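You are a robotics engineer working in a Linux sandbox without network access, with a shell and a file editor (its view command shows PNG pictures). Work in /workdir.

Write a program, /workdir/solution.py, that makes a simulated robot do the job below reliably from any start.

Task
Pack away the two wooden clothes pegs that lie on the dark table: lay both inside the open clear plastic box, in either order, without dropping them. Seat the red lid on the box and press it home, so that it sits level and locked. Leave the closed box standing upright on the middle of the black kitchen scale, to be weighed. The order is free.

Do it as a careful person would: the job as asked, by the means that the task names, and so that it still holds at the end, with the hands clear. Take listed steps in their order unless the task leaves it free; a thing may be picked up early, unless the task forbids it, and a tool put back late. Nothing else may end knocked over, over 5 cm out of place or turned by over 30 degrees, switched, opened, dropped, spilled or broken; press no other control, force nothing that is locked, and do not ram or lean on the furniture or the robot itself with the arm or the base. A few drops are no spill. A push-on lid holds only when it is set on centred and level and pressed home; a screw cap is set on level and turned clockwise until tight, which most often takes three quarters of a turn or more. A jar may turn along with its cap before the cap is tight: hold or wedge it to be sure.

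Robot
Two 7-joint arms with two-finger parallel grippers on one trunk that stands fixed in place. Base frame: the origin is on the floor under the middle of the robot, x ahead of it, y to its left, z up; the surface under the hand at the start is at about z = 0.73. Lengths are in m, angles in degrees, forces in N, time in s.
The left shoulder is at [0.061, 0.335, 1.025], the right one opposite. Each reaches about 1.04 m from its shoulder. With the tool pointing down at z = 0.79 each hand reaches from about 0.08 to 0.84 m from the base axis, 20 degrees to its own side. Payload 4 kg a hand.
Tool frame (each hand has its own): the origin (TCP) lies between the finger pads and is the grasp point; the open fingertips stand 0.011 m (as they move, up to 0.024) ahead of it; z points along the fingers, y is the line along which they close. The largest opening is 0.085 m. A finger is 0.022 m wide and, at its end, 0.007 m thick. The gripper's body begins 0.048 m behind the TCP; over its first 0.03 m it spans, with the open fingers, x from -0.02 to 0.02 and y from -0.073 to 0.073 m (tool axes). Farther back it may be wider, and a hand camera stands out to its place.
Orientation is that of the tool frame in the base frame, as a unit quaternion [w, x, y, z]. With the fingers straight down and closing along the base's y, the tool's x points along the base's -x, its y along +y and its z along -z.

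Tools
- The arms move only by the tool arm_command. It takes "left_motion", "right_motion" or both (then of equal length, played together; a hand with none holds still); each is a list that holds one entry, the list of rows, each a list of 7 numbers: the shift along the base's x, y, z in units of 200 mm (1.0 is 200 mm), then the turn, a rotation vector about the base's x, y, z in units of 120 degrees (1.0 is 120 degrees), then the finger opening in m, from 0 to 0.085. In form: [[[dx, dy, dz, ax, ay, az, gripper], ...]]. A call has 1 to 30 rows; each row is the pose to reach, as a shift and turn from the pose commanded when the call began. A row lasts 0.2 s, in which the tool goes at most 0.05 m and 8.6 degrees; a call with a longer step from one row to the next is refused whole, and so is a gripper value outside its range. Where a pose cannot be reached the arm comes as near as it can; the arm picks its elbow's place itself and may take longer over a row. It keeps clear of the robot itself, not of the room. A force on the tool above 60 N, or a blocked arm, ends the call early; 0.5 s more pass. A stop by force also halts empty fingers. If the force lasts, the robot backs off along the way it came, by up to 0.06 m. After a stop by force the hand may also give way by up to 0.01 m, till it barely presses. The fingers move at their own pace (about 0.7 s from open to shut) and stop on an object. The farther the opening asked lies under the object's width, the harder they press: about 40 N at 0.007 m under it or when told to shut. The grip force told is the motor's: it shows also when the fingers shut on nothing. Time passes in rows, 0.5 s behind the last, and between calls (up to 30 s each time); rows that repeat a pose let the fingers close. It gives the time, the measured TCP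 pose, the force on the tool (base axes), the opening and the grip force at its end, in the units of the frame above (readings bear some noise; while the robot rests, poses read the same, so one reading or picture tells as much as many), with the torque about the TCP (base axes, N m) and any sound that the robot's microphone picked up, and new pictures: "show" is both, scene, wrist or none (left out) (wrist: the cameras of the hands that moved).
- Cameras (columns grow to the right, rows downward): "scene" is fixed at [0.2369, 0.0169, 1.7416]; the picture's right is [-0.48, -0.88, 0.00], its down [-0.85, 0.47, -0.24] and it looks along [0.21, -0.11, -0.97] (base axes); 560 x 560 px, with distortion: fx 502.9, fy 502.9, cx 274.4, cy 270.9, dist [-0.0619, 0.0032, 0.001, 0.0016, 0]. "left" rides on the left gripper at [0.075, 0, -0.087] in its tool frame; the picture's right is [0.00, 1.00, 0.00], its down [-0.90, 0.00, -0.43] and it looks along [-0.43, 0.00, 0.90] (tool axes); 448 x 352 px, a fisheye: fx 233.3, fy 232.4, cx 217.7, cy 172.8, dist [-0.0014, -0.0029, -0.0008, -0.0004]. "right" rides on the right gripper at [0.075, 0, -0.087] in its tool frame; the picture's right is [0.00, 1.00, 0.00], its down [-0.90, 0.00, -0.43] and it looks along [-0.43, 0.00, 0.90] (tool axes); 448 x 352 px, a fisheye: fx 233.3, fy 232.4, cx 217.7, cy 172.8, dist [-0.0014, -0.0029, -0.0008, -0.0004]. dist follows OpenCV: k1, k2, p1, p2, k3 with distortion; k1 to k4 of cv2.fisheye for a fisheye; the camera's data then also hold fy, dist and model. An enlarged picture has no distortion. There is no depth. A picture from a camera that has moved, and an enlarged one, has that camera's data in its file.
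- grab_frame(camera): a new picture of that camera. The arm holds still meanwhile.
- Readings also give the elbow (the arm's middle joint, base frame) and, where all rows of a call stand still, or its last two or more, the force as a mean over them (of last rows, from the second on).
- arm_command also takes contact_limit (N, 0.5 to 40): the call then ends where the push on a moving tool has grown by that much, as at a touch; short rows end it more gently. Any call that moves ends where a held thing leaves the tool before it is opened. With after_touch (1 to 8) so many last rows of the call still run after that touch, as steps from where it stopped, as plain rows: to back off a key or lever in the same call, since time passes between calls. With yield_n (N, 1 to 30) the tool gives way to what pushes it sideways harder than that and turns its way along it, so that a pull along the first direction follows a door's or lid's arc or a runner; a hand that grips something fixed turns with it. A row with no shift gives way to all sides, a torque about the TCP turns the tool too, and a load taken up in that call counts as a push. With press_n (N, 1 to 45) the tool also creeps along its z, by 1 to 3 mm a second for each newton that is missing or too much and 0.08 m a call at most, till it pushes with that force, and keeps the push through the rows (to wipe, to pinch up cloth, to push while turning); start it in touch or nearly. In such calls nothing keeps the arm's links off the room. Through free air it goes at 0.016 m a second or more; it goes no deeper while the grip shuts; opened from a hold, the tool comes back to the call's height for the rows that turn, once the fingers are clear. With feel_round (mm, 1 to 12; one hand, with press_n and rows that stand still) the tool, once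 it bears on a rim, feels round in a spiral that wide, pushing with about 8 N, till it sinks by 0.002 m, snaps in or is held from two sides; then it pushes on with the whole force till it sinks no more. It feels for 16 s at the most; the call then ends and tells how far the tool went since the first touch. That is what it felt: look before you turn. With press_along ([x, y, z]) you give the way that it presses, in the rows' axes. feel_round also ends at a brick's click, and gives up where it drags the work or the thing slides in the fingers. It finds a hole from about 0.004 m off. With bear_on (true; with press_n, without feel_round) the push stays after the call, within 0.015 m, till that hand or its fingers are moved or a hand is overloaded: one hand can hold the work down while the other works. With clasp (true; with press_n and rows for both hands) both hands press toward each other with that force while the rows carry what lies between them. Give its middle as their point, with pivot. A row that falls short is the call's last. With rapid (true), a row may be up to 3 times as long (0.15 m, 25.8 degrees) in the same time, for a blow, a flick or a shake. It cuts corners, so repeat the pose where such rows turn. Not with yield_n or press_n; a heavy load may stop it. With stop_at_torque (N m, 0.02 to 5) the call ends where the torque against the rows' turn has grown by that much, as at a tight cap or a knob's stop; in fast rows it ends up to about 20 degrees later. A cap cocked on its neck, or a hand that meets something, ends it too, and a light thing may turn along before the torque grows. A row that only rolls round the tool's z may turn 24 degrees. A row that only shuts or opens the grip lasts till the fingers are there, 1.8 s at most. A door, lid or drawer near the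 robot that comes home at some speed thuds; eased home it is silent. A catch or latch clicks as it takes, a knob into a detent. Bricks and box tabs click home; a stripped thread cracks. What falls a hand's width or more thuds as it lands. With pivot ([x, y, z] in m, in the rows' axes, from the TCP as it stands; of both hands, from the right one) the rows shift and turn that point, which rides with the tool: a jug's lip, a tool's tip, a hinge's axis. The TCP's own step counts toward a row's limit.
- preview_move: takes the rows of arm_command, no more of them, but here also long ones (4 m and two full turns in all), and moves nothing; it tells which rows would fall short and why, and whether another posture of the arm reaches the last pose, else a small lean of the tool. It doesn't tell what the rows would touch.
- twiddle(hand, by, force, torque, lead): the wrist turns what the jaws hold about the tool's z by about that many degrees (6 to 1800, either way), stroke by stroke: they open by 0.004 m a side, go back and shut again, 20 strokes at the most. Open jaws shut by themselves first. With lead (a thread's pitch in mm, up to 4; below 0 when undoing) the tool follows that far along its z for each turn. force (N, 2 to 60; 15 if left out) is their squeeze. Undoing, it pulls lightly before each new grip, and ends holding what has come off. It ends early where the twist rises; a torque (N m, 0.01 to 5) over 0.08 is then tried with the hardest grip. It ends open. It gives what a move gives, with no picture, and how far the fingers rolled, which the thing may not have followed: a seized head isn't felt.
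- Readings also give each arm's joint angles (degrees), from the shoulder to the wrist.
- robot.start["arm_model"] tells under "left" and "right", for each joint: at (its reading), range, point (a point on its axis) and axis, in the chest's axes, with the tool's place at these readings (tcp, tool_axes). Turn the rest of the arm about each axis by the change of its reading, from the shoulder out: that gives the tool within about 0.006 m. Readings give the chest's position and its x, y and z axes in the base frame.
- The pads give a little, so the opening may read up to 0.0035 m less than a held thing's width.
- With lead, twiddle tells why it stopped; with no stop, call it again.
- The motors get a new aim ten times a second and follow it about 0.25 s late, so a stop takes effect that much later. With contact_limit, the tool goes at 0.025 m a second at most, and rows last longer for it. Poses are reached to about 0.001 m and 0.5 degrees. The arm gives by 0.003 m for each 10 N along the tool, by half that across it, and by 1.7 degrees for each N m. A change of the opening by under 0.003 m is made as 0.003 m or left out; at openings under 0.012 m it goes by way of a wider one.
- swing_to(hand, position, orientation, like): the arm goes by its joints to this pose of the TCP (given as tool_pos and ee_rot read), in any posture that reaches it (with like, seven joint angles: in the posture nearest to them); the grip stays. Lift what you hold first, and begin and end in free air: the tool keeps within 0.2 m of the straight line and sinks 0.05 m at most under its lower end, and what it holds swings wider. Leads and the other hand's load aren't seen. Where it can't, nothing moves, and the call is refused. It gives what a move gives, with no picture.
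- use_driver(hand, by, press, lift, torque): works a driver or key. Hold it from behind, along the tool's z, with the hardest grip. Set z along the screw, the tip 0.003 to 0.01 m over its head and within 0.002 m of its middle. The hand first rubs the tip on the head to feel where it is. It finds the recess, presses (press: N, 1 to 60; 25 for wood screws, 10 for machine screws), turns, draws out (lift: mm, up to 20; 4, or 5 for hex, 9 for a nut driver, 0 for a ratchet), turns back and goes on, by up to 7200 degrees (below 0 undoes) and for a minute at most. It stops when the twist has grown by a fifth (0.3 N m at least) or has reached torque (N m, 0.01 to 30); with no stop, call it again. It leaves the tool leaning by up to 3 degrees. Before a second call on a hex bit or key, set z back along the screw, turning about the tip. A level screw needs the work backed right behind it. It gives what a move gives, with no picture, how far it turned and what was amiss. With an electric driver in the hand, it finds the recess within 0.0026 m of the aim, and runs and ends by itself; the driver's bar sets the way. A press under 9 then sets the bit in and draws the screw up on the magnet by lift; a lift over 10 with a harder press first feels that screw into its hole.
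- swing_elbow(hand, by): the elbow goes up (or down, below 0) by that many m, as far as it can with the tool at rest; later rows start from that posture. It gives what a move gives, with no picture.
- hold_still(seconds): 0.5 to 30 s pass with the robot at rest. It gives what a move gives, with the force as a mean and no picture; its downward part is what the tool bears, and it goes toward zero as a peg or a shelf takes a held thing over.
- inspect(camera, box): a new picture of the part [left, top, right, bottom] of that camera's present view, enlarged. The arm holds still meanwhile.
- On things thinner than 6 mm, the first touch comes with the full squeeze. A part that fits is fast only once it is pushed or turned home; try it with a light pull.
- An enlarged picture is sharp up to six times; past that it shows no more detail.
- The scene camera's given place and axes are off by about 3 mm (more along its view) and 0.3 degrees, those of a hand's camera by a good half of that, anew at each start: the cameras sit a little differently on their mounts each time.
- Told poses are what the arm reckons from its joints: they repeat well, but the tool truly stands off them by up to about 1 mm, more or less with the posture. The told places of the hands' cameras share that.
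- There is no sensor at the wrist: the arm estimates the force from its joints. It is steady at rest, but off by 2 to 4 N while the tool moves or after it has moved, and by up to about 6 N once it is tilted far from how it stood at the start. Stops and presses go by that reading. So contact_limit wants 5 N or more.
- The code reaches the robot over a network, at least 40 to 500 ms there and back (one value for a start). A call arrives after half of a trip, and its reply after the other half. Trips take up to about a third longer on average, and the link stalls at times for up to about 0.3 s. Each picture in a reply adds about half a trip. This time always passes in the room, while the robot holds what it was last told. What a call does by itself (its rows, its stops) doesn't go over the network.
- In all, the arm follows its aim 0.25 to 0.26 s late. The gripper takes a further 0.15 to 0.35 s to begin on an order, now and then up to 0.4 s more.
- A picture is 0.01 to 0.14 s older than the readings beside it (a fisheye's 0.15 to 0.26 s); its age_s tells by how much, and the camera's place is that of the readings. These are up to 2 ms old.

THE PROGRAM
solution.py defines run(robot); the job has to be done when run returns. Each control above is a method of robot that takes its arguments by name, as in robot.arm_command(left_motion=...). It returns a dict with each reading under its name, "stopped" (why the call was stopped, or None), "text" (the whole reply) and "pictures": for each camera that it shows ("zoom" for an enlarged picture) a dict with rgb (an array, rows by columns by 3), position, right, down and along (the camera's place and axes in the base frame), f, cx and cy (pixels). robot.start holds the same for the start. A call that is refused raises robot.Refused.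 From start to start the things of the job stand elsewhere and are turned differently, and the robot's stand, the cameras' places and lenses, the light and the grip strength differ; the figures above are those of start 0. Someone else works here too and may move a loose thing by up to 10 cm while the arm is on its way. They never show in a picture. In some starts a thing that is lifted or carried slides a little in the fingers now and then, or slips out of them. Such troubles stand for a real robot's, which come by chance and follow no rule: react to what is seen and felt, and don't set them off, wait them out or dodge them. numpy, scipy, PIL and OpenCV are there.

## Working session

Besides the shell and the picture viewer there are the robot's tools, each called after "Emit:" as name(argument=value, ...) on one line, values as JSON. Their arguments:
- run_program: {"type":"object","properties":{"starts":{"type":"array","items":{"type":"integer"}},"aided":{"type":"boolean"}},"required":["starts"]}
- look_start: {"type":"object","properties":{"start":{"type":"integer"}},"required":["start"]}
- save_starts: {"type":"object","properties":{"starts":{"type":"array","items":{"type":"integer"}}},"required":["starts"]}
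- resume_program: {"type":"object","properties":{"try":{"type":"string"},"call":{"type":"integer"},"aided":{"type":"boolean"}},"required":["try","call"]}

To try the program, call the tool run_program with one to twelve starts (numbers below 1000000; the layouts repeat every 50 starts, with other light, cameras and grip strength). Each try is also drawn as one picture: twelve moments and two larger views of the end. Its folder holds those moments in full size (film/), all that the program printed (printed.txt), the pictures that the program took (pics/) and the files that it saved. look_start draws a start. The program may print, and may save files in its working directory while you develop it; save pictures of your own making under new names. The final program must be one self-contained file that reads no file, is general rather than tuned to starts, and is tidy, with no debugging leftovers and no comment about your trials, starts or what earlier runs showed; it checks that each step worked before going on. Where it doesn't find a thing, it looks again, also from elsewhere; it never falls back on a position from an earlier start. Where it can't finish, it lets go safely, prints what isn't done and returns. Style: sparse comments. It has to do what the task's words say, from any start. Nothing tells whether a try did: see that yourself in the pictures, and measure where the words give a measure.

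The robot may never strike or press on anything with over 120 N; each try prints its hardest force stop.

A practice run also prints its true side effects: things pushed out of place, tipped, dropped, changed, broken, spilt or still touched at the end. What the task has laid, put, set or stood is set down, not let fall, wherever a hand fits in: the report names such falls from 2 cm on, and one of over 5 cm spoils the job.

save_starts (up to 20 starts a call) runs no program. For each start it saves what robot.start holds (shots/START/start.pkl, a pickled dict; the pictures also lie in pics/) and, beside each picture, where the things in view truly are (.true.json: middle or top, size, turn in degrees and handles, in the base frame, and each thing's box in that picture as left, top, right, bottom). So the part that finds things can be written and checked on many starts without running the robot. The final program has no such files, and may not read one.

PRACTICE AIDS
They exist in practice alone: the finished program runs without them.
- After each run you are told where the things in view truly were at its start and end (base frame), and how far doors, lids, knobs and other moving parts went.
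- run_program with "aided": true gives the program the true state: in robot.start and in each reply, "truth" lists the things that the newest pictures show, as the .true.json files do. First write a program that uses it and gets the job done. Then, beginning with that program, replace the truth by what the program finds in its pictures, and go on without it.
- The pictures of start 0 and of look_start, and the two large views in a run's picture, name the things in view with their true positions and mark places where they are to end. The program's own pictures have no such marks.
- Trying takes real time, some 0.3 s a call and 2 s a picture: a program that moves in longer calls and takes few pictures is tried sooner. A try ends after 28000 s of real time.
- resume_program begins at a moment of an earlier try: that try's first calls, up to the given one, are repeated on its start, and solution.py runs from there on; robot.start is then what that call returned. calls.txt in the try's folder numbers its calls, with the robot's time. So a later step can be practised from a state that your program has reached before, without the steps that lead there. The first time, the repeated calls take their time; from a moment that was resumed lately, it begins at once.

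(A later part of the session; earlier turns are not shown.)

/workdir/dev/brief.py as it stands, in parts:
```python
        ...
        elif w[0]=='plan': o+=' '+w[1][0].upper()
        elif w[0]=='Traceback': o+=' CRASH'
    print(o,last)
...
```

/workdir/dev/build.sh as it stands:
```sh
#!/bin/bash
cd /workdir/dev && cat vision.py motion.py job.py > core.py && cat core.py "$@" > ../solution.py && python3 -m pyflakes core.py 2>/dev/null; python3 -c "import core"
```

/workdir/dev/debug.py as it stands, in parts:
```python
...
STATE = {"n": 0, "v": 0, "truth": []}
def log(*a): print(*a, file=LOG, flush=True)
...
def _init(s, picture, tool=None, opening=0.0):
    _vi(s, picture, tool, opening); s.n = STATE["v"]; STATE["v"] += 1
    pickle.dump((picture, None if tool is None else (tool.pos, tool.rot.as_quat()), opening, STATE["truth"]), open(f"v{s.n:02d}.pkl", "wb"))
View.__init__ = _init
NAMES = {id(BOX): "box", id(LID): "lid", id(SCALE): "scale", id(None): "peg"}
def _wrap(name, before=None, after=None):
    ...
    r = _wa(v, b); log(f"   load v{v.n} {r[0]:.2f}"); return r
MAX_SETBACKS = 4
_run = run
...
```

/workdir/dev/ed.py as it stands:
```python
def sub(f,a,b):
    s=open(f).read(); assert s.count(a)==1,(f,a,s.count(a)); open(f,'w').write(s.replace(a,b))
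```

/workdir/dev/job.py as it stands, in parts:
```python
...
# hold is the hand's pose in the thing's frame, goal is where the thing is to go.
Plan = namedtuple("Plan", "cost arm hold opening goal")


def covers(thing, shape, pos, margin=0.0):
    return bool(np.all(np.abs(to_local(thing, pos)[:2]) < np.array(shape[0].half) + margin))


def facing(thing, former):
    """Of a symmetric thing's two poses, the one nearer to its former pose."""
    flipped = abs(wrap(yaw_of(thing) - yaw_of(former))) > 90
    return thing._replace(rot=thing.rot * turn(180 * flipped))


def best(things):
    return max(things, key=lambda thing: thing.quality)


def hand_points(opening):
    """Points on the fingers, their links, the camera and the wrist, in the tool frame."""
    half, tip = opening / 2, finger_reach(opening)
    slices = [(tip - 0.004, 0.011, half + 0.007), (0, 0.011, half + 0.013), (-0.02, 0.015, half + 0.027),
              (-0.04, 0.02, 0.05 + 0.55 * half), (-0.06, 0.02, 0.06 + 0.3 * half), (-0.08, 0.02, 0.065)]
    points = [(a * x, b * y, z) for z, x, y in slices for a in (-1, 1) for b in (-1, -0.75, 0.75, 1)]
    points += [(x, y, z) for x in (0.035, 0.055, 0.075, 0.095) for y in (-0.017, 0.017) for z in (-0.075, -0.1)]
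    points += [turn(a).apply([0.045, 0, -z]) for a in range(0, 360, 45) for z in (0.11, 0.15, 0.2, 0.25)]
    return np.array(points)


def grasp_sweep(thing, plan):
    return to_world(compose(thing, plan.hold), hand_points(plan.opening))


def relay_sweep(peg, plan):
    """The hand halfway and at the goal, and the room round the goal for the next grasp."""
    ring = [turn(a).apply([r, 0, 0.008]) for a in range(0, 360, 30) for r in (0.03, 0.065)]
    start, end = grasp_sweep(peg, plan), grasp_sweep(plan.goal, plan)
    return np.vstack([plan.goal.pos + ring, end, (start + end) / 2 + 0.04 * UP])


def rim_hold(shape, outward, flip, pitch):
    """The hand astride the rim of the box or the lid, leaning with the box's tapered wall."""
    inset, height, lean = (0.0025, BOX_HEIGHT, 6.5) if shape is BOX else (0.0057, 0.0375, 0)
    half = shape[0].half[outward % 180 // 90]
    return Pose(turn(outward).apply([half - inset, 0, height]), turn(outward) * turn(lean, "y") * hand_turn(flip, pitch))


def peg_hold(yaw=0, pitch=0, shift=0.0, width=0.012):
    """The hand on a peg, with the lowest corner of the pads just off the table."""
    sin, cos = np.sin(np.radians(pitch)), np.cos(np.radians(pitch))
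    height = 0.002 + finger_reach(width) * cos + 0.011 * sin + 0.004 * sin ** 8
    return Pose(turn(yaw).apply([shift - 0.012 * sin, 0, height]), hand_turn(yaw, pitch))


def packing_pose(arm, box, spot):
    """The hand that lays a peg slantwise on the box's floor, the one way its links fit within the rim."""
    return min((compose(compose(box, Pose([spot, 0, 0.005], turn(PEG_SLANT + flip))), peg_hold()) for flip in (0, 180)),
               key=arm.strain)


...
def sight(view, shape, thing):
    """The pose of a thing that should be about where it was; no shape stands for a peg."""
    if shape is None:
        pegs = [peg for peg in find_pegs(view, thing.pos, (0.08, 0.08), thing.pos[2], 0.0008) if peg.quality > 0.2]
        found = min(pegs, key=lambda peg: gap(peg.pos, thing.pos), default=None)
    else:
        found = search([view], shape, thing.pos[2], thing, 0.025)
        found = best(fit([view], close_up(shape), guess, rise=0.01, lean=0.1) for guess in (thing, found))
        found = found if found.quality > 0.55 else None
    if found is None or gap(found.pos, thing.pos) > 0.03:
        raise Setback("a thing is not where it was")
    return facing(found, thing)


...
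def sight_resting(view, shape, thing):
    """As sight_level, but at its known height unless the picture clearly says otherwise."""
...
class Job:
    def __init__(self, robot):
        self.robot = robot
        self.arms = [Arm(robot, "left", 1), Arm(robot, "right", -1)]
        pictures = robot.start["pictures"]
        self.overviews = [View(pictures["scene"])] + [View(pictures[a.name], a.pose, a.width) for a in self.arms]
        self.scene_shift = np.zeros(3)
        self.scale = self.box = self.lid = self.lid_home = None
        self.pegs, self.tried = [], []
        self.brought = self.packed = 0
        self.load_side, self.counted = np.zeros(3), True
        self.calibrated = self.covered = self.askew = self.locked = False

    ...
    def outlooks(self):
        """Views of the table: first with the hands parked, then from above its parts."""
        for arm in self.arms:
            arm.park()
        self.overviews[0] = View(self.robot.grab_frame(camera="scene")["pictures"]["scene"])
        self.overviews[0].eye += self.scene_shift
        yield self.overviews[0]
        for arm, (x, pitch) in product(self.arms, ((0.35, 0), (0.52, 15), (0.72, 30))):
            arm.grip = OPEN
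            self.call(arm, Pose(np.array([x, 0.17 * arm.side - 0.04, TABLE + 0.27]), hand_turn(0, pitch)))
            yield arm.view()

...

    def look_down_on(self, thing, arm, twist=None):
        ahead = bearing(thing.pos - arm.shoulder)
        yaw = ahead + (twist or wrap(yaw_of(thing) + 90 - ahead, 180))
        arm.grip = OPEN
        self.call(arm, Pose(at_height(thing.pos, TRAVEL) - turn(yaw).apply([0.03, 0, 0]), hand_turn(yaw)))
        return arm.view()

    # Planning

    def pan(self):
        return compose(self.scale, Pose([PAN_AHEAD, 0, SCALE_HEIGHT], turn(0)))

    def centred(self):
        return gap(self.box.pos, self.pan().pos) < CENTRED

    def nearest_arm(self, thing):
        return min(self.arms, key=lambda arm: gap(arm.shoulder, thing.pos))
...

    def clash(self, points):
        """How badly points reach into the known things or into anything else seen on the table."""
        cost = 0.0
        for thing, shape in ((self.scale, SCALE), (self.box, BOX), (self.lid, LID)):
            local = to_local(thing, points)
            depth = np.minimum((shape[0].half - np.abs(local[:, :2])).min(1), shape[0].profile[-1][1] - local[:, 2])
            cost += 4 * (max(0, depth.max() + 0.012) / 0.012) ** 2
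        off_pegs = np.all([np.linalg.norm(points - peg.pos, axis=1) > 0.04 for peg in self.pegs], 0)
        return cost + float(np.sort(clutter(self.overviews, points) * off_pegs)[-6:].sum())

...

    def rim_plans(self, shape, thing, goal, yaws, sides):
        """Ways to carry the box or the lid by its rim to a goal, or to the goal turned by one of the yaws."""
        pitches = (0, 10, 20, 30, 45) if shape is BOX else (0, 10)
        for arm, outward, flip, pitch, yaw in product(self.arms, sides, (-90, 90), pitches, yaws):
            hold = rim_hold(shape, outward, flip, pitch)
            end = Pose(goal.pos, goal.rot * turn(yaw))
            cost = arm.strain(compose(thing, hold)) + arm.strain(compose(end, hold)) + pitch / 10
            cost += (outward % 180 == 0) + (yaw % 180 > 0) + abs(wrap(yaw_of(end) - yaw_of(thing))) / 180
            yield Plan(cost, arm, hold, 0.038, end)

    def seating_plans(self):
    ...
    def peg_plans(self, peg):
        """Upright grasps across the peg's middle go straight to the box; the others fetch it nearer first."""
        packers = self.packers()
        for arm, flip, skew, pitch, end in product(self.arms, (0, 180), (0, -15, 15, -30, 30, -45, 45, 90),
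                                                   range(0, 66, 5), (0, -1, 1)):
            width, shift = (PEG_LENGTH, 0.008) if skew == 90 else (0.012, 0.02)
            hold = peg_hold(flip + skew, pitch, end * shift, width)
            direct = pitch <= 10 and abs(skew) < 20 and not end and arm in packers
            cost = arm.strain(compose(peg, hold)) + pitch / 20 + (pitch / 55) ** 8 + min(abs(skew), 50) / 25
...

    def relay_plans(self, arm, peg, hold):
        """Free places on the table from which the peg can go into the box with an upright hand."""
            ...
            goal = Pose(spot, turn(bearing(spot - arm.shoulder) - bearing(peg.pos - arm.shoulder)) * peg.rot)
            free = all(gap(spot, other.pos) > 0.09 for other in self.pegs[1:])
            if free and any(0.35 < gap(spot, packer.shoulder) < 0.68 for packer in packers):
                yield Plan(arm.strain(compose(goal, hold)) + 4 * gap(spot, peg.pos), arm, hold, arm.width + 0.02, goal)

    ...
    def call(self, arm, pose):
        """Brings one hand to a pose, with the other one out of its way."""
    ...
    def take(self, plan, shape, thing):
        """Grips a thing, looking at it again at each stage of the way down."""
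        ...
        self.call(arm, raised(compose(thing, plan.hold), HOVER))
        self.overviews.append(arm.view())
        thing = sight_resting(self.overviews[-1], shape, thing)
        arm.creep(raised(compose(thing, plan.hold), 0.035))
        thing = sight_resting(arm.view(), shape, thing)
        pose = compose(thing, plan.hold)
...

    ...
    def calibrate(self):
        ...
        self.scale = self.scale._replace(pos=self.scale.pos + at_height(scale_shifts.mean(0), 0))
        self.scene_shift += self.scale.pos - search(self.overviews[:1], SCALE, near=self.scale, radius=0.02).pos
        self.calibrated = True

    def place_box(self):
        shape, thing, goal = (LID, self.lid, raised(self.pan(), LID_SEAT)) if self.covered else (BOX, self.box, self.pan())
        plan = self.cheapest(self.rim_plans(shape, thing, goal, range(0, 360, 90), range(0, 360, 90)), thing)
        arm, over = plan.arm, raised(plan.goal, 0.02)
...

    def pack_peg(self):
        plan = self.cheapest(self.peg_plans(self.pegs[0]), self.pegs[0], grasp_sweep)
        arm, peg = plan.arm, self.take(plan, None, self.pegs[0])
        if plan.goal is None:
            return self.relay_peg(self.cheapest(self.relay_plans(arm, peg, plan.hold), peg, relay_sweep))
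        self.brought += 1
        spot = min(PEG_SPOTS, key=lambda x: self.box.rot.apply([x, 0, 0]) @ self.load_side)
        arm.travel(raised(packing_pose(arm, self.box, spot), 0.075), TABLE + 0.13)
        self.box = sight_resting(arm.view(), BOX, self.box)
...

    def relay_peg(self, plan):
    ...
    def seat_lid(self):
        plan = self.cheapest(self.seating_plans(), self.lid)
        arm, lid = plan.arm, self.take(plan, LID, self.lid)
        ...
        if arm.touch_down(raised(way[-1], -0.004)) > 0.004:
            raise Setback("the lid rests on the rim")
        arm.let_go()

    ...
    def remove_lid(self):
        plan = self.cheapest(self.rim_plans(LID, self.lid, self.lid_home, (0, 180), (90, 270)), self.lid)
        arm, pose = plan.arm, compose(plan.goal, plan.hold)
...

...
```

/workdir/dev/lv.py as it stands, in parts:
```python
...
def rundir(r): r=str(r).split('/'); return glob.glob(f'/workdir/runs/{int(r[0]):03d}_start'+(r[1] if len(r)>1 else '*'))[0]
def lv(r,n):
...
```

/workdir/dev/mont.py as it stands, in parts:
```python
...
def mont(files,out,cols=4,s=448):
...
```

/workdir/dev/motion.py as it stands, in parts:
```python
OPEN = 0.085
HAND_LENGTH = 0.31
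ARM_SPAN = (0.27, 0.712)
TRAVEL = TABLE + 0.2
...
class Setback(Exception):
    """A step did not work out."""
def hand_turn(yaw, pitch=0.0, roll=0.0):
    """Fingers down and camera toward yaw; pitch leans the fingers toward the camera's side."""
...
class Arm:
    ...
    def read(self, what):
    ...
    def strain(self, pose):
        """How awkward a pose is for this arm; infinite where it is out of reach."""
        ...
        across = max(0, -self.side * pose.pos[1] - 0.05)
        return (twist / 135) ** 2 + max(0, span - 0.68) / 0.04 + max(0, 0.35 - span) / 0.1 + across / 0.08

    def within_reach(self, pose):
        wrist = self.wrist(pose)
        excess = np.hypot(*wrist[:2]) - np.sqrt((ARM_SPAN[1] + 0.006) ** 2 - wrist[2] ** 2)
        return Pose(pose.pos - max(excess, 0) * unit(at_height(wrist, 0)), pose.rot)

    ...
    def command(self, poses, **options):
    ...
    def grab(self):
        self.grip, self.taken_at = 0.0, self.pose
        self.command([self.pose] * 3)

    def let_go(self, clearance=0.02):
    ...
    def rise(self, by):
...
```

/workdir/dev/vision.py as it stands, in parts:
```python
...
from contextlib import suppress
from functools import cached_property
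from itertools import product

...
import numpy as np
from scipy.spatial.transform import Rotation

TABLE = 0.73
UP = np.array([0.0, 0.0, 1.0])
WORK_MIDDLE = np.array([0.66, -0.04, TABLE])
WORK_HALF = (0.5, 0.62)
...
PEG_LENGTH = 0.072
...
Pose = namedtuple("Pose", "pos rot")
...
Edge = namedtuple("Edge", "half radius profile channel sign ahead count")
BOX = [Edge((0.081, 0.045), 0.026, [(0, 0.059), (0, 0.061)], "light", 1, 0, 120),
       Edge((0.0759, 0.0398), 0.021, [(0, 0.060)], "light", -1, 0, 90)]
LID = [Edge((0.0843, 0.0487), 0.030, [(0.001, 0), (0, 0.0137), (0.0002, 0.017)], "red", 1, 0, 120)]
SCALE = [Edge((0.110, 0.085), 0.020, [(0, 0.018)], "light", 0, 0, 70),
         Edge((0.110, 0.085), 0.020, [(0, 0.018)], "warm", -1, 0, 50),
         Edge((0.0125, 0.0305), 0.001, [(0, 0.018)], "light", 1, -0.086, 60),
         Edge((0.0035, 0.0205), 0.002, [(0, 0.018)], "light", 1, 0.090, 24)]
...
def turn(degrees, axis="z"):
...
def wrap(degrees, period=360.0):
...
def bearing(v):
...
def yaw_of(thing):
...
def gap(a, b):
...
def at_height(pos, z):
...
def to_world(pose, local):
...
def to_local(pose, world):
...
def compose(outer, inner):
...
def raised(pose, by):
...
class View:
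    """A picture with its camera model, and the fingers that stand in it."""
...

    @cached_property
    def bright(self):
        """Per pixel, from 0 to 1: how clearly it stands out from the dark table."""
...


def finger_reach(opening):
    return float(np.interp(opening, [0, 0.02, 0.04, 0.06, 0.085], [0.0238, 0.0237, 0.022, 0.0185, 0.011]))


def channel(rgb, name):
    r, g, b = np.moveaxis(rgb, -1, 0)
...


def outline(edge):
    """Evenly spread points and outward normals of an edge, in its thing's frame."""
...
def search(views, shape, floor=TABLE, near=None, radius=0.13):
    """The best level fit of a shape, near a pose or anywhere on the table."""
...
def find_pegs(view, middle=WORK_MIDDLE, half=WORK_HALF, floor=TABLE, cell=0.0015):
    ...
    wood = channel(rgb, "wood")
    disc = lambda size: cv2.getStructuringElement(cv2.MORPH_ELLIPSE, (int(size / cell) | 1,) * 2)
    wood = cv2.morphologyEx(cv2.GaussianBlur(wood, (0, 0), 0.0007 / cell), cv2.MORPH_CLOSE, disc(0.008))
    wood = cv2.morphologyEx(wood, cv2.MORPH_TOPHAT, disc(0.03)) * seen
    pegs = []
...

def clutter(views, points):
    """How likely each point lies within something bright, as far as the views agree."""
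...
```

View /workdir/dev/m.png

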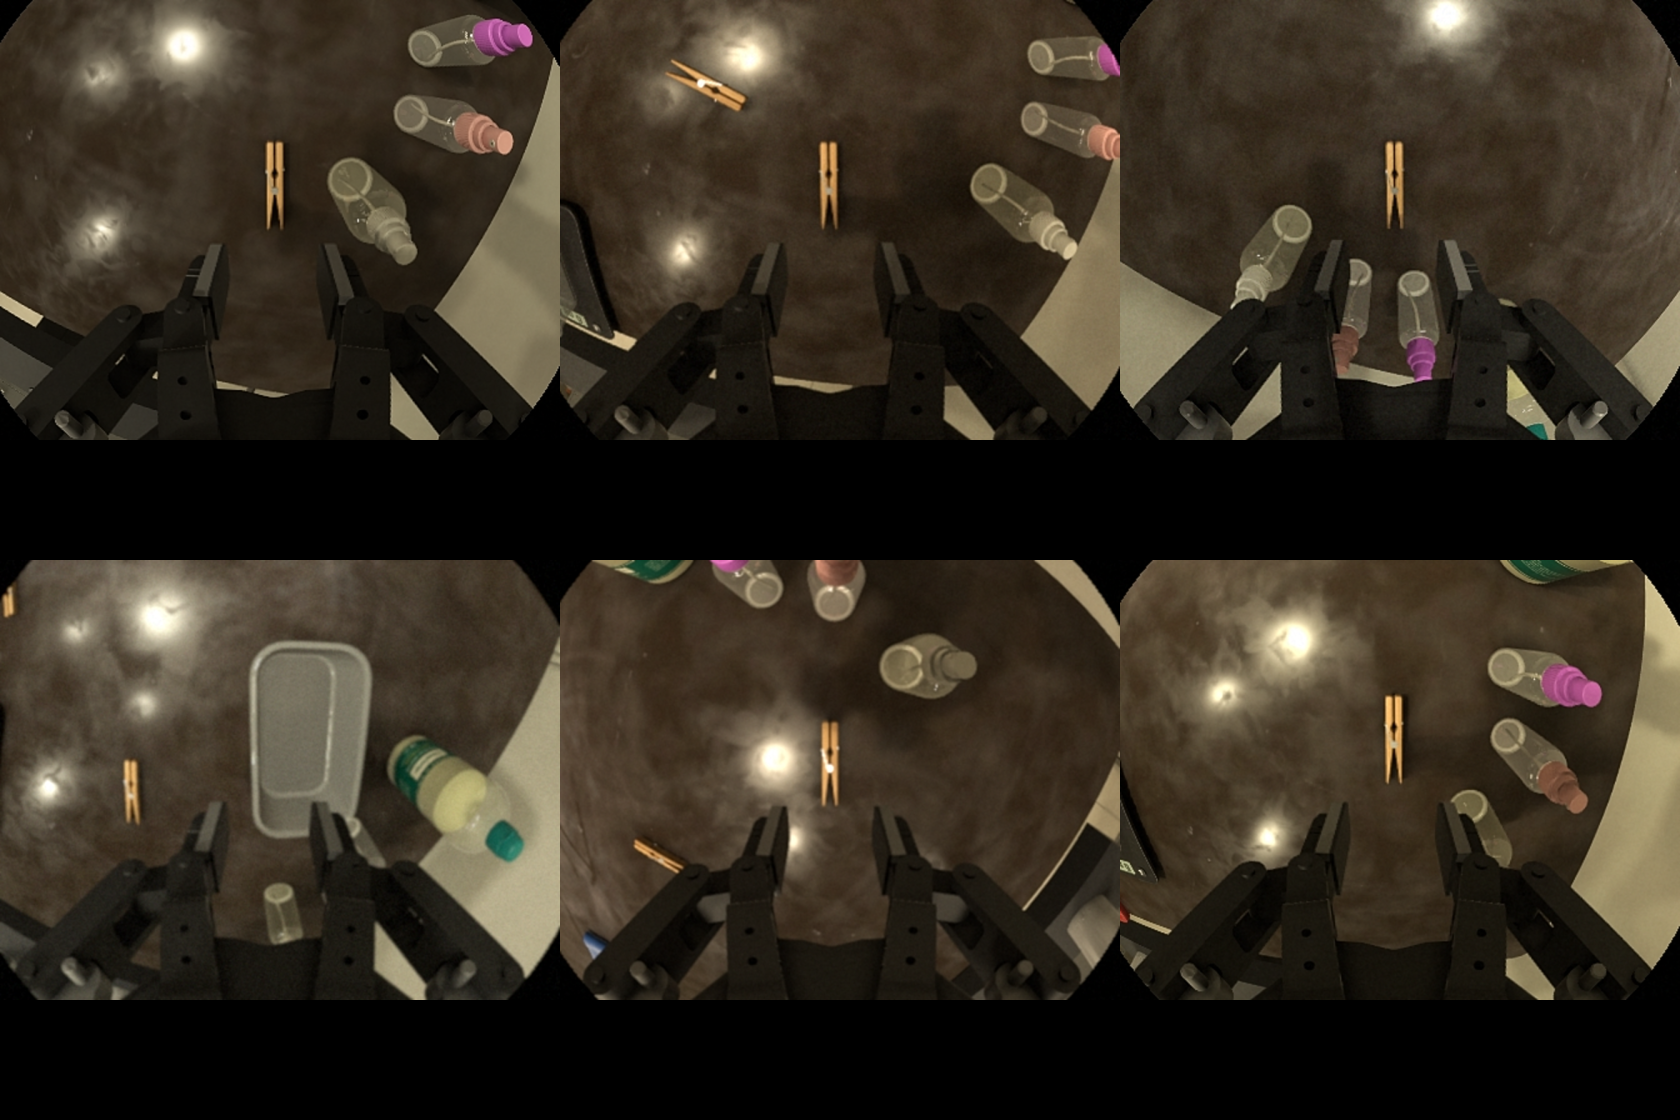

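```bash
cd /workdir/dev; python3 - <<'E'
from ed import sub
s=open('vision.py').read()
i=s.index("def clutter(views, points)")
s=s[:i]+'''def covers(thing, shape, pos, margin=0.0):
    local = (pos - thing.pos) @ thing.rot.as_matrix()
    return np.all(np.abs(local[..., :2]) < np.array(shape[0].half) + margin, -1)


class Clutter:
    """Where other things stand on the table: the places that look light from every side, unlike glare."""
    CELL = 0.003

    def __init__(self, views, known):
        light_votes = dark_votes = 0
        for view in views:
            self.grid, rgb, seen = view.plan(WORK_MIDDLE, WORK_HALF, TABLE + 0.01, self.CELL)
            light = rgb[..., 1:].max(-1)
            usual = np.percentile(light[seen], 35)
            table = cv2.medianBlur(np.where(seen, light, usual).astype(np.uint8), int(0.2 / self.CELL) | 1)
            stands_out = (light > 1.35 * np.minimum(table, 1.4 * usual)).astype(np.uint8)
            stands_out = cv2.morphologyEx(stands_out, cv2.MORPH_CLOSE, disc(0.03 / self.CELL)) > 0
            for (thing, shape), share in product(known, (0, 1)):
                drop = thing.pos[2] + share * shape[0].profile[-1][1] - view.eye[2]
                ray = self.grid - view.eye
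                seen &= ~covers(thing, shape, view.eye + ray * drop / ray[..., 2:], 0.01)
            light_votes, dark_votes = light_votes + (seen & stands_out), dark_votes + (seen & ~stands_out)
        taken = ((light_votes > 0) & (dark_votes == 0)).astype(np.uint8)
        taken, flat = (cv2.morphologyEx(taken, cv2.MORPH_OPEN, disc(size / self.CELL)) for size in (0.012, 0.11))
        tall = taken > cv2.dilate(flat, disc(0.06 / self.CELL))
        self.rooms = [distance_transform_edt(~area, self.CELL) - distance_transform_edt(area, self.CELL)
                      for area in (taken > 0, tall)]

    def room(self, points):
        """How far points keep off the things; broad ones are taken to be flat, the others to be tall."""
        cells = np.rint((points - self.grid[0, 0])[..., :2] / self.CELL).astype(int)
        i, j = np.moveaxis(np.clip(cells, 0, np.array(self.grid.shape[:2]) - 1), -1, 0)
        height = points[..., 2] - TABLE
        return np.minimum(*(np.maximum(room[i, j], height - top) for room, top in zip(self.rooms, (0.02, 0.17))))
'''
s=s.replace("from scipy.spatial","from scipy.ndimage import distance_transform_edt\nfrom scipy.spatial").replace("from functools import cached_property\n","")
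i=s.index("\n    @cached_property"); j=s.index("\n\ndef finger_reach")
s=s[:i]+s[j:]
open('vision.py','w').write(s)
sub('vision.py',"    disc = lambda size: cv2.getStructuringElement(cv2.MORPH_ELLIPSE, (int(size / cell) | 1,) * 2)\n","")
sub('vision.py',"disc(0.008))","disc(0.008 / cell))")
sub('vision.py',"disc(0.03))","disc(0.03 / cell))")
sub('vision.py',"def channel(rgb","def disc(size):\n    return cv2.getStructuringElement(cv2.MORPH_ELLIPSE, (int(size) | 1,) * 2)\n\n\ndef channel(rgb")
sub('vision.py',"SCALE = [Edge((0.110, 0.085), 0.020, [(0, 0.018)], \"light\", 0","PEG = [Edge((0.036, 0.008), 0.001, [(0, 0.010)], \"wood\", 1, 0, 0)]\nSCALE = [Edge((0.110, 0.085), 0.020, [(0, 0.018)], \"light\", 0")
sub('job.py','''def covers(thing, shape, pos, margin=0.0):
    return bool(np.all(np.abs(to_local(thing, pos)[:2]) < np.array(shape[0].half) + margin))


''','')
s=open('job.py').read()
i=s.index("def grasp_sweep"); j=s.index("def rim_hold")
s=s[:i]+'''def sweep(shape, thing, plan):
    """Points of the hand and of its load, at the grasp and at stages of the way to the goal."""
    points = to_world(plan.hold, hand_points(plan.opening))
    if plan.goal is None:
        return to_world(thing, points)[None]
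    points = np.vstack([points, outline(shape[0])[0]])
    spin = (plan.goal.rot * thing.rot.inv()).as_rotvec()
    return np.array([to_world(Pose(thing.pos + share * (plan.goal.pos - thing.pos) + 0.04 * (0 < share < 1) * UP,
                                   Rotation.from_rotvec(share * spin) * thing.rot), points)
                     for share in (0, 0.1, 0.2, 0.35, 0.5, 0.65, 0.8, 1)])


'''+s[j:]
i=s.index("    def clash(self"); j=s.index("    def rim_plans")
s=s[:i]+'''    def clash(self, shape, thing, stages):
        """How badly the points of a sweep reach into the other things."""
        depths = [0.008 - self.clutter.room(stages)]
        for other, other_shape in self.known() if shape is PEG else []:
            local = (stages - other.pos) @ other.rot.as_matrix()
            sideways = (other_shape[0].half - np.abs(local[..., :2])).min(-1)
            if gap(other.pos, thing.pos) > 0.02 or other_shape is not PEG:
                depths.append(np.minimum(sideways, other_shape[0].profile[-1][1] - local[..., 2]))
        return 4 * np.sum((np.maximum(np.max(depths, -1) + 0.012, 0) / 0.012) ** 2)

    def cheapest(self, plans, shape, thing):
        """The best plan, counting what it runs into and how often that grasp was made at this place."""
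        chosen, least = None, np.inf
        for plan in sorted(plans, key=lambda p: p.cost):
            if plan.cost >= least:
                break
            pose = compose(thing, plan.hold)
            repeats = sum(gap(pose.pos, old.pos) < 0.015 and abs(wrap(yaw_of(pose) - yaw_of(old))) < 10
                          for old in self.tried)
            cost = plan.cost + repeats + self.clash(shape, thing, sweep(shape, thing, plan))
            if cost < least:
                chosen, least = plan, cost
        if chosen is None:
            raise Setback("no hand reaches there")
        self.tried.append(compose(thing, chosen.hold))
        return chosen

'''+s[j:]
open('job.py','w').write(s)
sub('vision.py','"wood", 1, 0, 0)]','"wood", 1, 0, 12)]')
sub('job.py',"""        self.overviews = [View(pictures["scene"])] + [View(pictures[a.name], a.pose, a.width) for a in self.arms]
        self.scene_shift = np.zeros(3)
        self.scale =""","""        self.scene_shift = np.zeros(3)
        self.scene = self.clutter = self.scale =""")
sub('job.py','''        pictures = robot.start["pictures"]
''','')
sub('job.py',"""        self.overviews[0] = View(self.robot.grab_frame(camera="scene")["pictures"]["scene"])
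        self.overviews[0].eye += self.scene_shift
        yield self.overviews[0]""","""        self.scene = View(self.robot.grab_frame(camera="scene")["pictures"]["scene"])
        self.scene.eye += self.scene_shift
        yield self.scene""")
sub('job.py',"search(self.overviews[:1]","search([self.scene]")
sub('job.py',"""        self.overviews.append(arm.view())
        thing = sight_resting(self.overviews[-1], shape, thing)""","""        thing = sight_resting(arm.view(), shape, thing)""")
sub('job.py',"""    # Planning
""",'''    def known(self):
        return [(self.scale, SCALE), (self.box, BOX), (self.lid, LID)] + [(peg, PEG) for peg in self.pegs]

    def look_around(self, thing):
        """Maps what stands near a thing, from both sides of it."""
        arm, views = self.nearest_arm(thing), [self.scene]
        ahead, pitch = bearing(thing.pos - arm.shoulder), np.clip(100 * (gap(thing.pos, arm.shoulder) - 0.6), 0, 40)
        arm.grip = OPEN
        for aside in (0.08, -0.12):
            way = turn(ahead).apply([-0.26 * np.tan(np.radians(pitch)), aside * arm.side, 0.26])
            self.call(arm, Pose(at_height(thing.pos, TABLE) + way, hand_turn(ahead, pitch)))
            views.append(arm.view())
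        self.clutter = Clutter(views, self.known())

    # Planning
''')
# PEG shape instead of None
sub('job.py','"""The pose of a thing that should be about where it was; no shape stands for a peg."""\n    if shape is None:','"""The pose of a thing that should be about where it was."""\n    if shape is PEG:')
sub('job.py',"    if shape is None:\n        return found","    if shape is PEG:\n        return found")
sub('job.py',"""        plan = self.cheapest(self.rim_plans(shape, thing, goal, range(0, 360, 90), range(0, 360, 90)), thing)""","""        self.look_around(thing)
        plan = self.cheapest(self.rim_plans(shape, thing, goal, range(0, 360, 90), range(0, 360, 90)), shape, thing)""")
sub('job.py',"""        plan = self.cheapest(self.peg_plans(self.pegs[0]), self.pegs[0], grasp_sweep)
        arm, peg = plan.arm, self.take(plan, None, self.pegs[0])
        if plan.goal is None:
            return self.relay_peg(self.cheapest(self.relay_plans(arm, peg, plan.hold), peg, relay_sweep))""","""        self.look_around(self.pegs[0])
        plan = self.cheapest(self.peg_plans(self.pegs[0]), PEG, self.pegs[0])
        arm, peg = plan.arm, self.take(plan, PEG, self.pegs[0])
        if not plan.direct:
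            return self.relay_peg(self.cheapest(self.relay_plans(arm, peg, plan.hold), PEG, peg))""")
sub('job.py',"0.075), TABLE + 0.13)","0.075), TABLE + 0.15)")
sub('job.py',"""        plan = self.cheapest(self.seating_plans(), self.lid)""","""        self.look_around(self.lid)
        plan = self.cheapest(self.seating_plans(), LID, self.lid)""")
sub('job.py',"(0, 180), (90, 270)), self.lid)","(0, 180), (90, 270)), LID, self.lid)")
sub('job.py','"cost arm hold opening goal")','"cost arm hold opening goal direct", defaults=(None, False))')
s=open('job.py').read()
i=s.index("        for arm, flip, skew, pitch, end in product"); j=s.index("    def relay_plans")
s=s[:i]+'''        grips = list(product((0, -15, 15, -30, 30, -45, 45, -60, 60), (0, -0.02, 0.02))) + [(90, 0)]
        for arm, flip, (skew, shift), pitch in product(self.arms, (0, 180), grips, range(0, 66, 5)):
            hold = peg_hold(flip, skew, pitch, shift)
            direct = pitch <= 10 and abs(skew) < 20 and not shift and arm in packers
            cost = arm.strain(compose(peg, hold)) + pitch / 20 + (pitch / 55) ** 8 + 50 * abs(shift) + 2 * (not direct)
            cost += 2 + pitch / 15 if skew == 90 else abs(skew) / 25 + (skew / 55) ** 8
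            for room, care in ((0.04, 0), (0.024, 0.5)):
                yield Plan(cost + care, arm, hold, min(room + abs(skew) * 0.0007, OPEN), direct=direct)

'''+s[j:]
i=s.index("def peg_hold"); j=s.index("def packing_pose")
s=s[:i]+'''def peg_hold(flip=0, skew=0, pitch=0, shift=0.0):
    """The hand on a peg, with the lowest corner of the pads just off the table; a skew of 90 takes it by its ends."""
    sin, cos = np.sin(np.radians(pitch)), np.cos(np.radians(pitch))
    reach = finger_reach(PEG_LENGTH if skew == 90 else 0.012)
    back, height = (reach - 0.011) * sin, 0.002 + reach * cos + 0.011 * sin + 0.004 * sin ** 8
    return Pose([shift, 0, 0] + turn(flip + skew).apply([-back, 0, height]), hand_turn(flip + skew, pitch))


'''+s[j:]
open('job.py','w').write(s)
sub('job.py',"""            free = all(gap(spot, other.pos) > 0.09 for other in self.pegs[1:])
            if free and any(0.35 < gap(spot, packer.shoulder) < 0.68 for packer in packers):
                yield Plan(arm.strain(compose(goal, hold)) + 4 * gap(spot, peg.pos), arm, hold, arm.width + 0.02, goal)""","""            free = not any(covers(thing, shape, spot, 0.07) for thing, shape in self.known())
            if free and any(0.35 < gap(spot, packer.shoulder) < 0.68 for packer in packers):
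                cost = 4 * gap(spot, peg.pos) + 40 * max(0, 0.12 - self.clutter.room(spot))
                yield Plan(cost + arm.strain(compose(goal, hold)), arm, hold, arm.width + 0.02, goal)""")
sub('motion.py',"ARM_SPAN = (0.27, 0.712)","ARM_SPAN = (0.27, 0.726)")
sub('motion.py',"(ARM_SPAN[1] + 0.006) ** 2","(ARM_SPAN[1] + 0.002) ** 2")
sub('motion.py',"""        return (twist / 135) ** 2 + max(0, span - 0.68) / 0.04 + max(0, 0.35 - span) / 0.1 + across / 0.08""","""        stretch = np.interp(span, [ARM_SPAN[0], 0.35, 0.68, 0.708, ARM_SPAN[1]], [0.8, 0, 0, 0.7, 6])
        return (twist / 135) ** 2 + stretch + across / 0.08""")
sub('motion.py',"""        self.command([self.pose] * 3)
        self.rise(0.07)""","""        self.command([raised(self.pose, 0.0015)] * 3)
        self.rise(0.07)""")
sub('job.py',"""            raise Setback("the lid rests on the rim")
        arm.let_go()""","""            raise Setback("the lid rests on the rim")
        arm.let_go(0.012)""")
sub('debug.py','id(None): "peg"','id(PEG): "peg"')
sub('debug.py','MAX_SETBACKS = 4','''def _cl(s, r, t):
    c = s.clutter; n = STATE["v"] - 1
    pickle.dump([(k.pos, k.rot.as_quat(), NAMES[id(sh)]) for k, sh in s.known()] + [s.scene.n], open(f"k{n:02d}.pkl", "wb")); log(f"   around v{n}")
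_wrap("look_around", None, _cl)
_wrap("cheapest", None, lambda s, r, p, sh, t: log(f"  clash {s.clash(sh, t, sweep(sh, t, r)):.2f} room {s.clutter.room(sweep(sh, t, r)).min():.3f}"))
MAX_SETBACKS = 5''')
sub('debug.py','''open(f"v{s.n:02d}.pkl", "wb"))''','''open(f"v{s.n:02d}.pkl", "wb")); STATE["last"] = s''')
E
./build.sh debug.py; cat > t3.py <<'E'
from lv import *
import os,time
ims=[]
SH={'lid':LID,'kit box':BOX,'clothes peg':PEG}
for r,n in (('17/14',24),('17/15',14),('16/37',27),('17/39',9),('15/16',18),('16/17',31)):
    vs=[lv(r,n-1),lv(r,n)]
    known=[(Pose(np.array(x['centre'])-[0,0,SH[x['name']][0].profile[-1][1]/2],turn(x['yaw'])),SH[x['name']]) for x in vs[1].T if x['name'] in SH]
    t=time.time(); c=Clutter(vs,known); print(time.time()-t)
    im=np.ascontiguousarray(vs[0].plan(WORK_MIDDLE,WORK_HALF,TABLE+.01,.003)[1].astype(np.uint8)[...,::-1])
    im[c.rooms[0]<0]=(255,255,0); im[c.rooms[1]<0]=(0,255,0); ims.append(im[::-1,::-1])
mont(ims,'m.png',3,560)
E
python3 t3.py
```

```text
0.28075718879699707
0.25726938247680664
0.27357935905456543
0.324343204498291
0.33422088623046875
0.36729931831359863
```

View /workdir/dev/m.png

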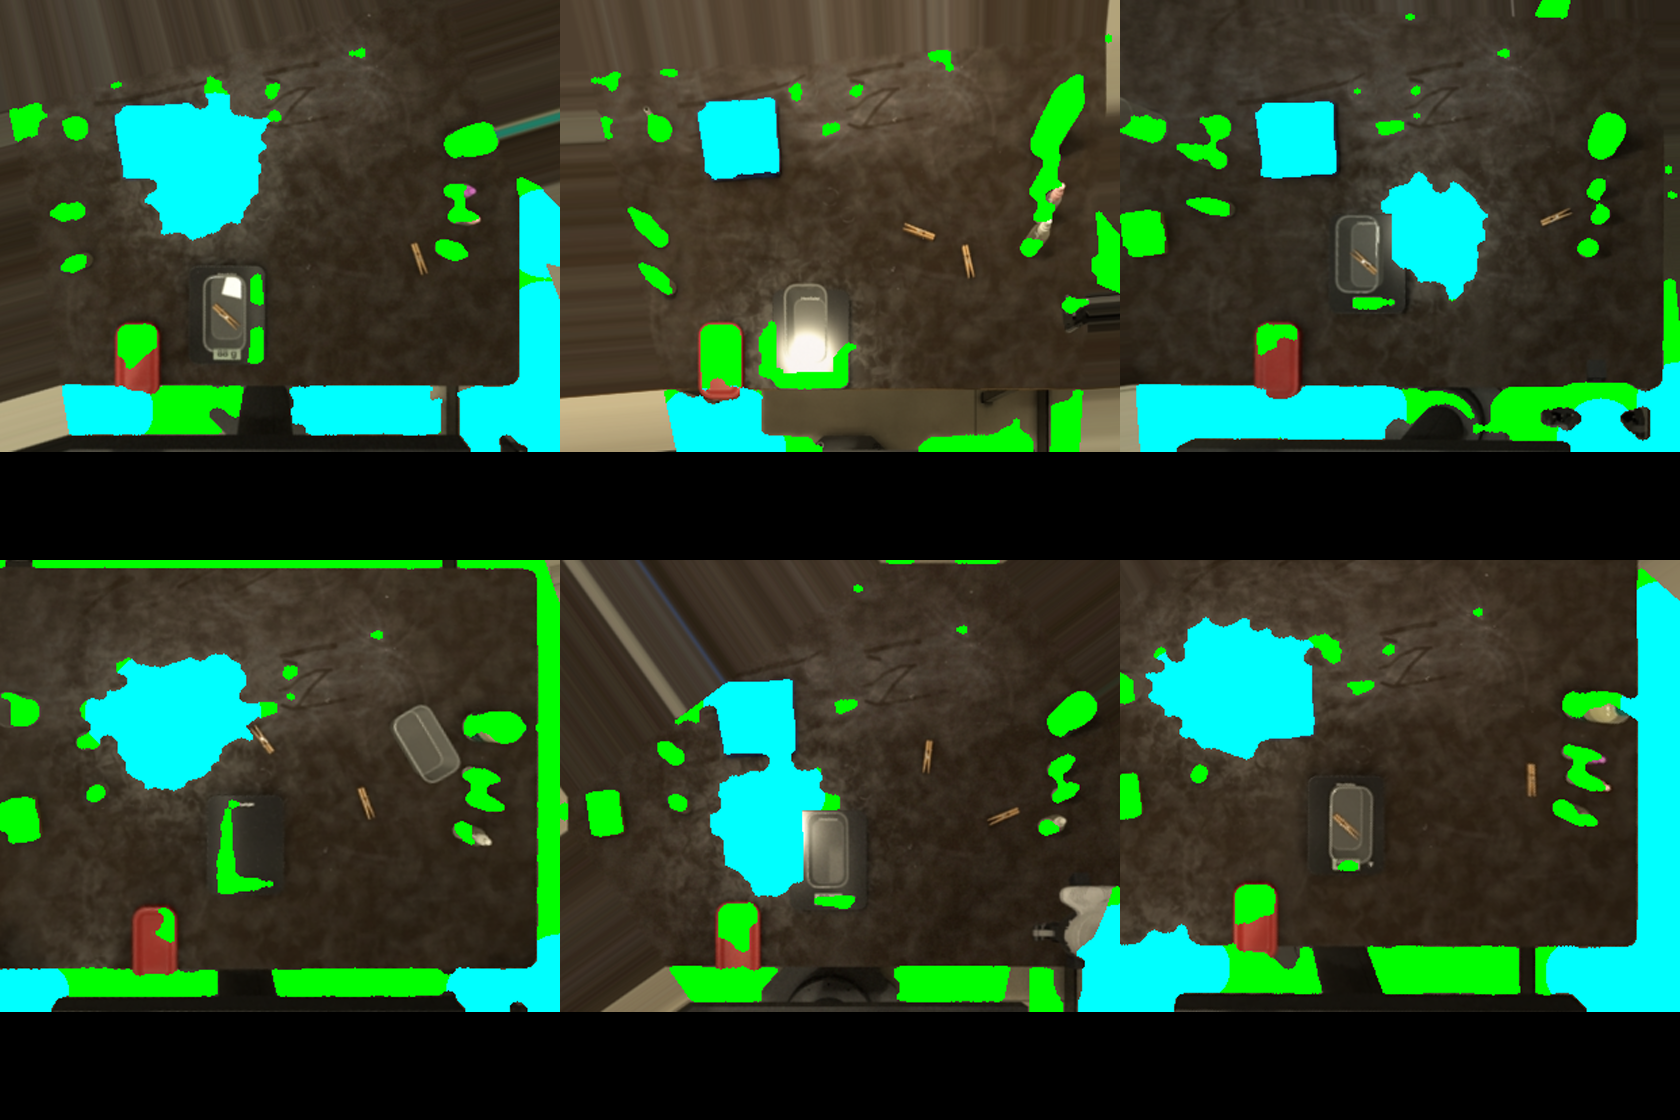

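```bash
cd /workdir/dev; python3 - <<'E'
from ed import sub
s=open('vision.py').read()
i=s.index("        light_votes = dark_votes = 0"); j=s.index("        tall = taken >")
s=s[:i]+'''        contrast = np.inf
        for view in views:
            self.grid, rgb, seen = view.plan(WORK_MIDDLE, WORK_HALF, TABLE + 0.01, self.CELL)
            light = rgb[..., 1:].max(-1)
            usual = np.percentile(light[seen], 35)
            table = cv2.medianBlur(np.where(seen, light, usual).astype(np.uint8), int(0.2 / self.CELL) | 1)
            light = cv2.morphologyEx(light, cv2.MORPH_CLOSE, disc(0.03 / self.CELL)) / np.clip(table, 1, 1.4 * usual)
            for (thing, shape), share in product(known, (0, 1)):
                drop = thing.pos[2] + share * shape[0].profile[-1][1] - view.eye[2]
                ray = self.grid - view.eye
                seen &= ~covers(thing, shape, view.eye + ray * drop / ray[..., 2:], 0.01)
            contrast = np.minimum(contrast, np.where(seen, light, np.inf))
        self.contrast = contrast = np.nan_to_num(contrast, posinf=0)
        blobs = cv2.morphologyEx((contrast > 1.35).astype(np.uint8), cv2.MORPH_OPEN, disc(0.012 / self.CELL))
        self.labels = labels = cv2.connectedComponents(blobs)[1]
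        taken = blobs * np.isin(labels, labels[contrast > 1.7])
        flat = cv2.morphologyEx(taken, cv2.MORPH_OPEN, disc(0.11 / self.CELL))
'''+s[j:]
open('vision.py','w').write(s)
E
./build.sh debug.py; cat > cl.py <<'E'
from lv import *
import os
SH={'lid':LID,'box':BOX,'peg':PEG,'scale':SCALE}
def load(r,n):
    *K,sn=pickle.load(open(f'{rundir(r)}/k{n:02d}.pkl','rb'))
    vs=[lv(r,sn),lv(r,n-1),lv(r,n)]
    l=[x for x in open(rundir(r)+'/log.txt') if 'calib' in x and '[' in x][0]
    vs[0].eye+=np.array(l.split('[')[-1].strip(']\n').split(),float)
    return vs,[(Pose(p,Rotation.from_quat(q)),SH[s]) for p,q,s in K]
def picture(c,vs):
    im=np.ascontiguousarray(vs[0].plan(WORK_MIDDLE,WORK_HALF,TABLE+.01,.003)[1].astype(np.uint8)[...,::-1])
    im[c.rooms[0]<0]=(255,255,0); im[c.rooms[1]<0]=(0,255,0)
    for v in vs[1:]:
        i,j=((v.tool.pos-c.grid[0,0])[:2]/.003).astype(int); cv2.circle(im,(j,i),3,(0,0,255),-1)
    return im[::-1,::-1]
if __name__=='__main__':
    ims=[]
    for a in sys.argv[1:]:
        r,ns=a.split(':')
        for n in ns.split(','):
            vs,K=load(r,int(n)); ims.append(picture(Clutter(vs,K),vs))
    mont(ims,'m.png',4,414)
E
cat > t3.py <<'E'
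from lv import *
SH={'lid':LID,'kit box':BOX,'clothes peg':PEG}
for r,n in (('17/14',24),('17/15',14),('16/37',27),('17/39',9),('15/16',18),('16/17',31),('15/11',23),('17/14',14)):
    vs=[lv(r,n-1),lv(r,n)]
    known=[(Pose(np.array(x['centre'])-[0,0,SH[x['name']][0].profile[-1][1]/2],turn(x['yaw'])),SH[x['name']]) for x in vs[1].T if x['name'] in SH]
    c=Clutter(vs,known); a=[];b=[]
    for k in range(1,c.labels.max()+1):
        m=c.labels==k; p=c.grid[m].mean(0)
        if m.sum()>900 or p[0]<.5 or p[0]>1.1: continue
        if -.33<p[1]<.12 and p[0]>.75: b.append(round(c.contrast[m].max(),1))
        elif (-.55<p[1]<-.38 or .28<p[1]<.47) and p[0]<.9: a.append(round(c.contrast[m].max(),1))
    print(r,'bottles',*a,'smudges',*b)
E
python3 t3.py
```

```text
17/14 bottles 3.9 3.5 3.4 3.9 4.5 2.7 smudges 1.5 1.5
17/15 bottles 3.9 3.1 4.0 2.6 smudges 1.5 1.5 1.4 1.8
16/37 bottles 3.3 4.9 4.5 3.4 3.4 5.1 smudges 1.6 1.5 1.4 1.4 1.5
17/39 bottles 2.7 4.5 4.1 3.1 smudges 1.5 1.5 1.5
15/16 bottles 3.9 3.9 4.6 4.3 smudges 1.5 1.5 1.5
16/17 bottles 6.1 3.1 3.9 smudges 1.5 1.4 1.5
15/11 bottles 6.1 4.6 4.4 smudges 1.5 1.4
17/14 bottles 3.9 5.6 4.5 3.9 4.5 2.3 smudges 1.7 1.5 1.5 1.4 1.4
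```

```bash
cd /workdir/dev; sed -i 's/labels\[contrast > 1.7\]/labels[contrast > 1.8]/' vision.py; python3 - <<'E'
from ed import sub
sub('brief.py',"        elif w[0]=='Traceback'","        elif w[0]=='clash' and float(w[1])>0: o+=f'(c{w[1]} r{w[3]})'\n        elif w[0]=='around': o+=' @'+w[1]\n        elif w[0]=='Traceback'")
s=open('brief.py').read(); open('brief.py','w').write(s[:s.index("    tr=[l")])
E
./build.sh debug.py
```

```text
(no output)
```

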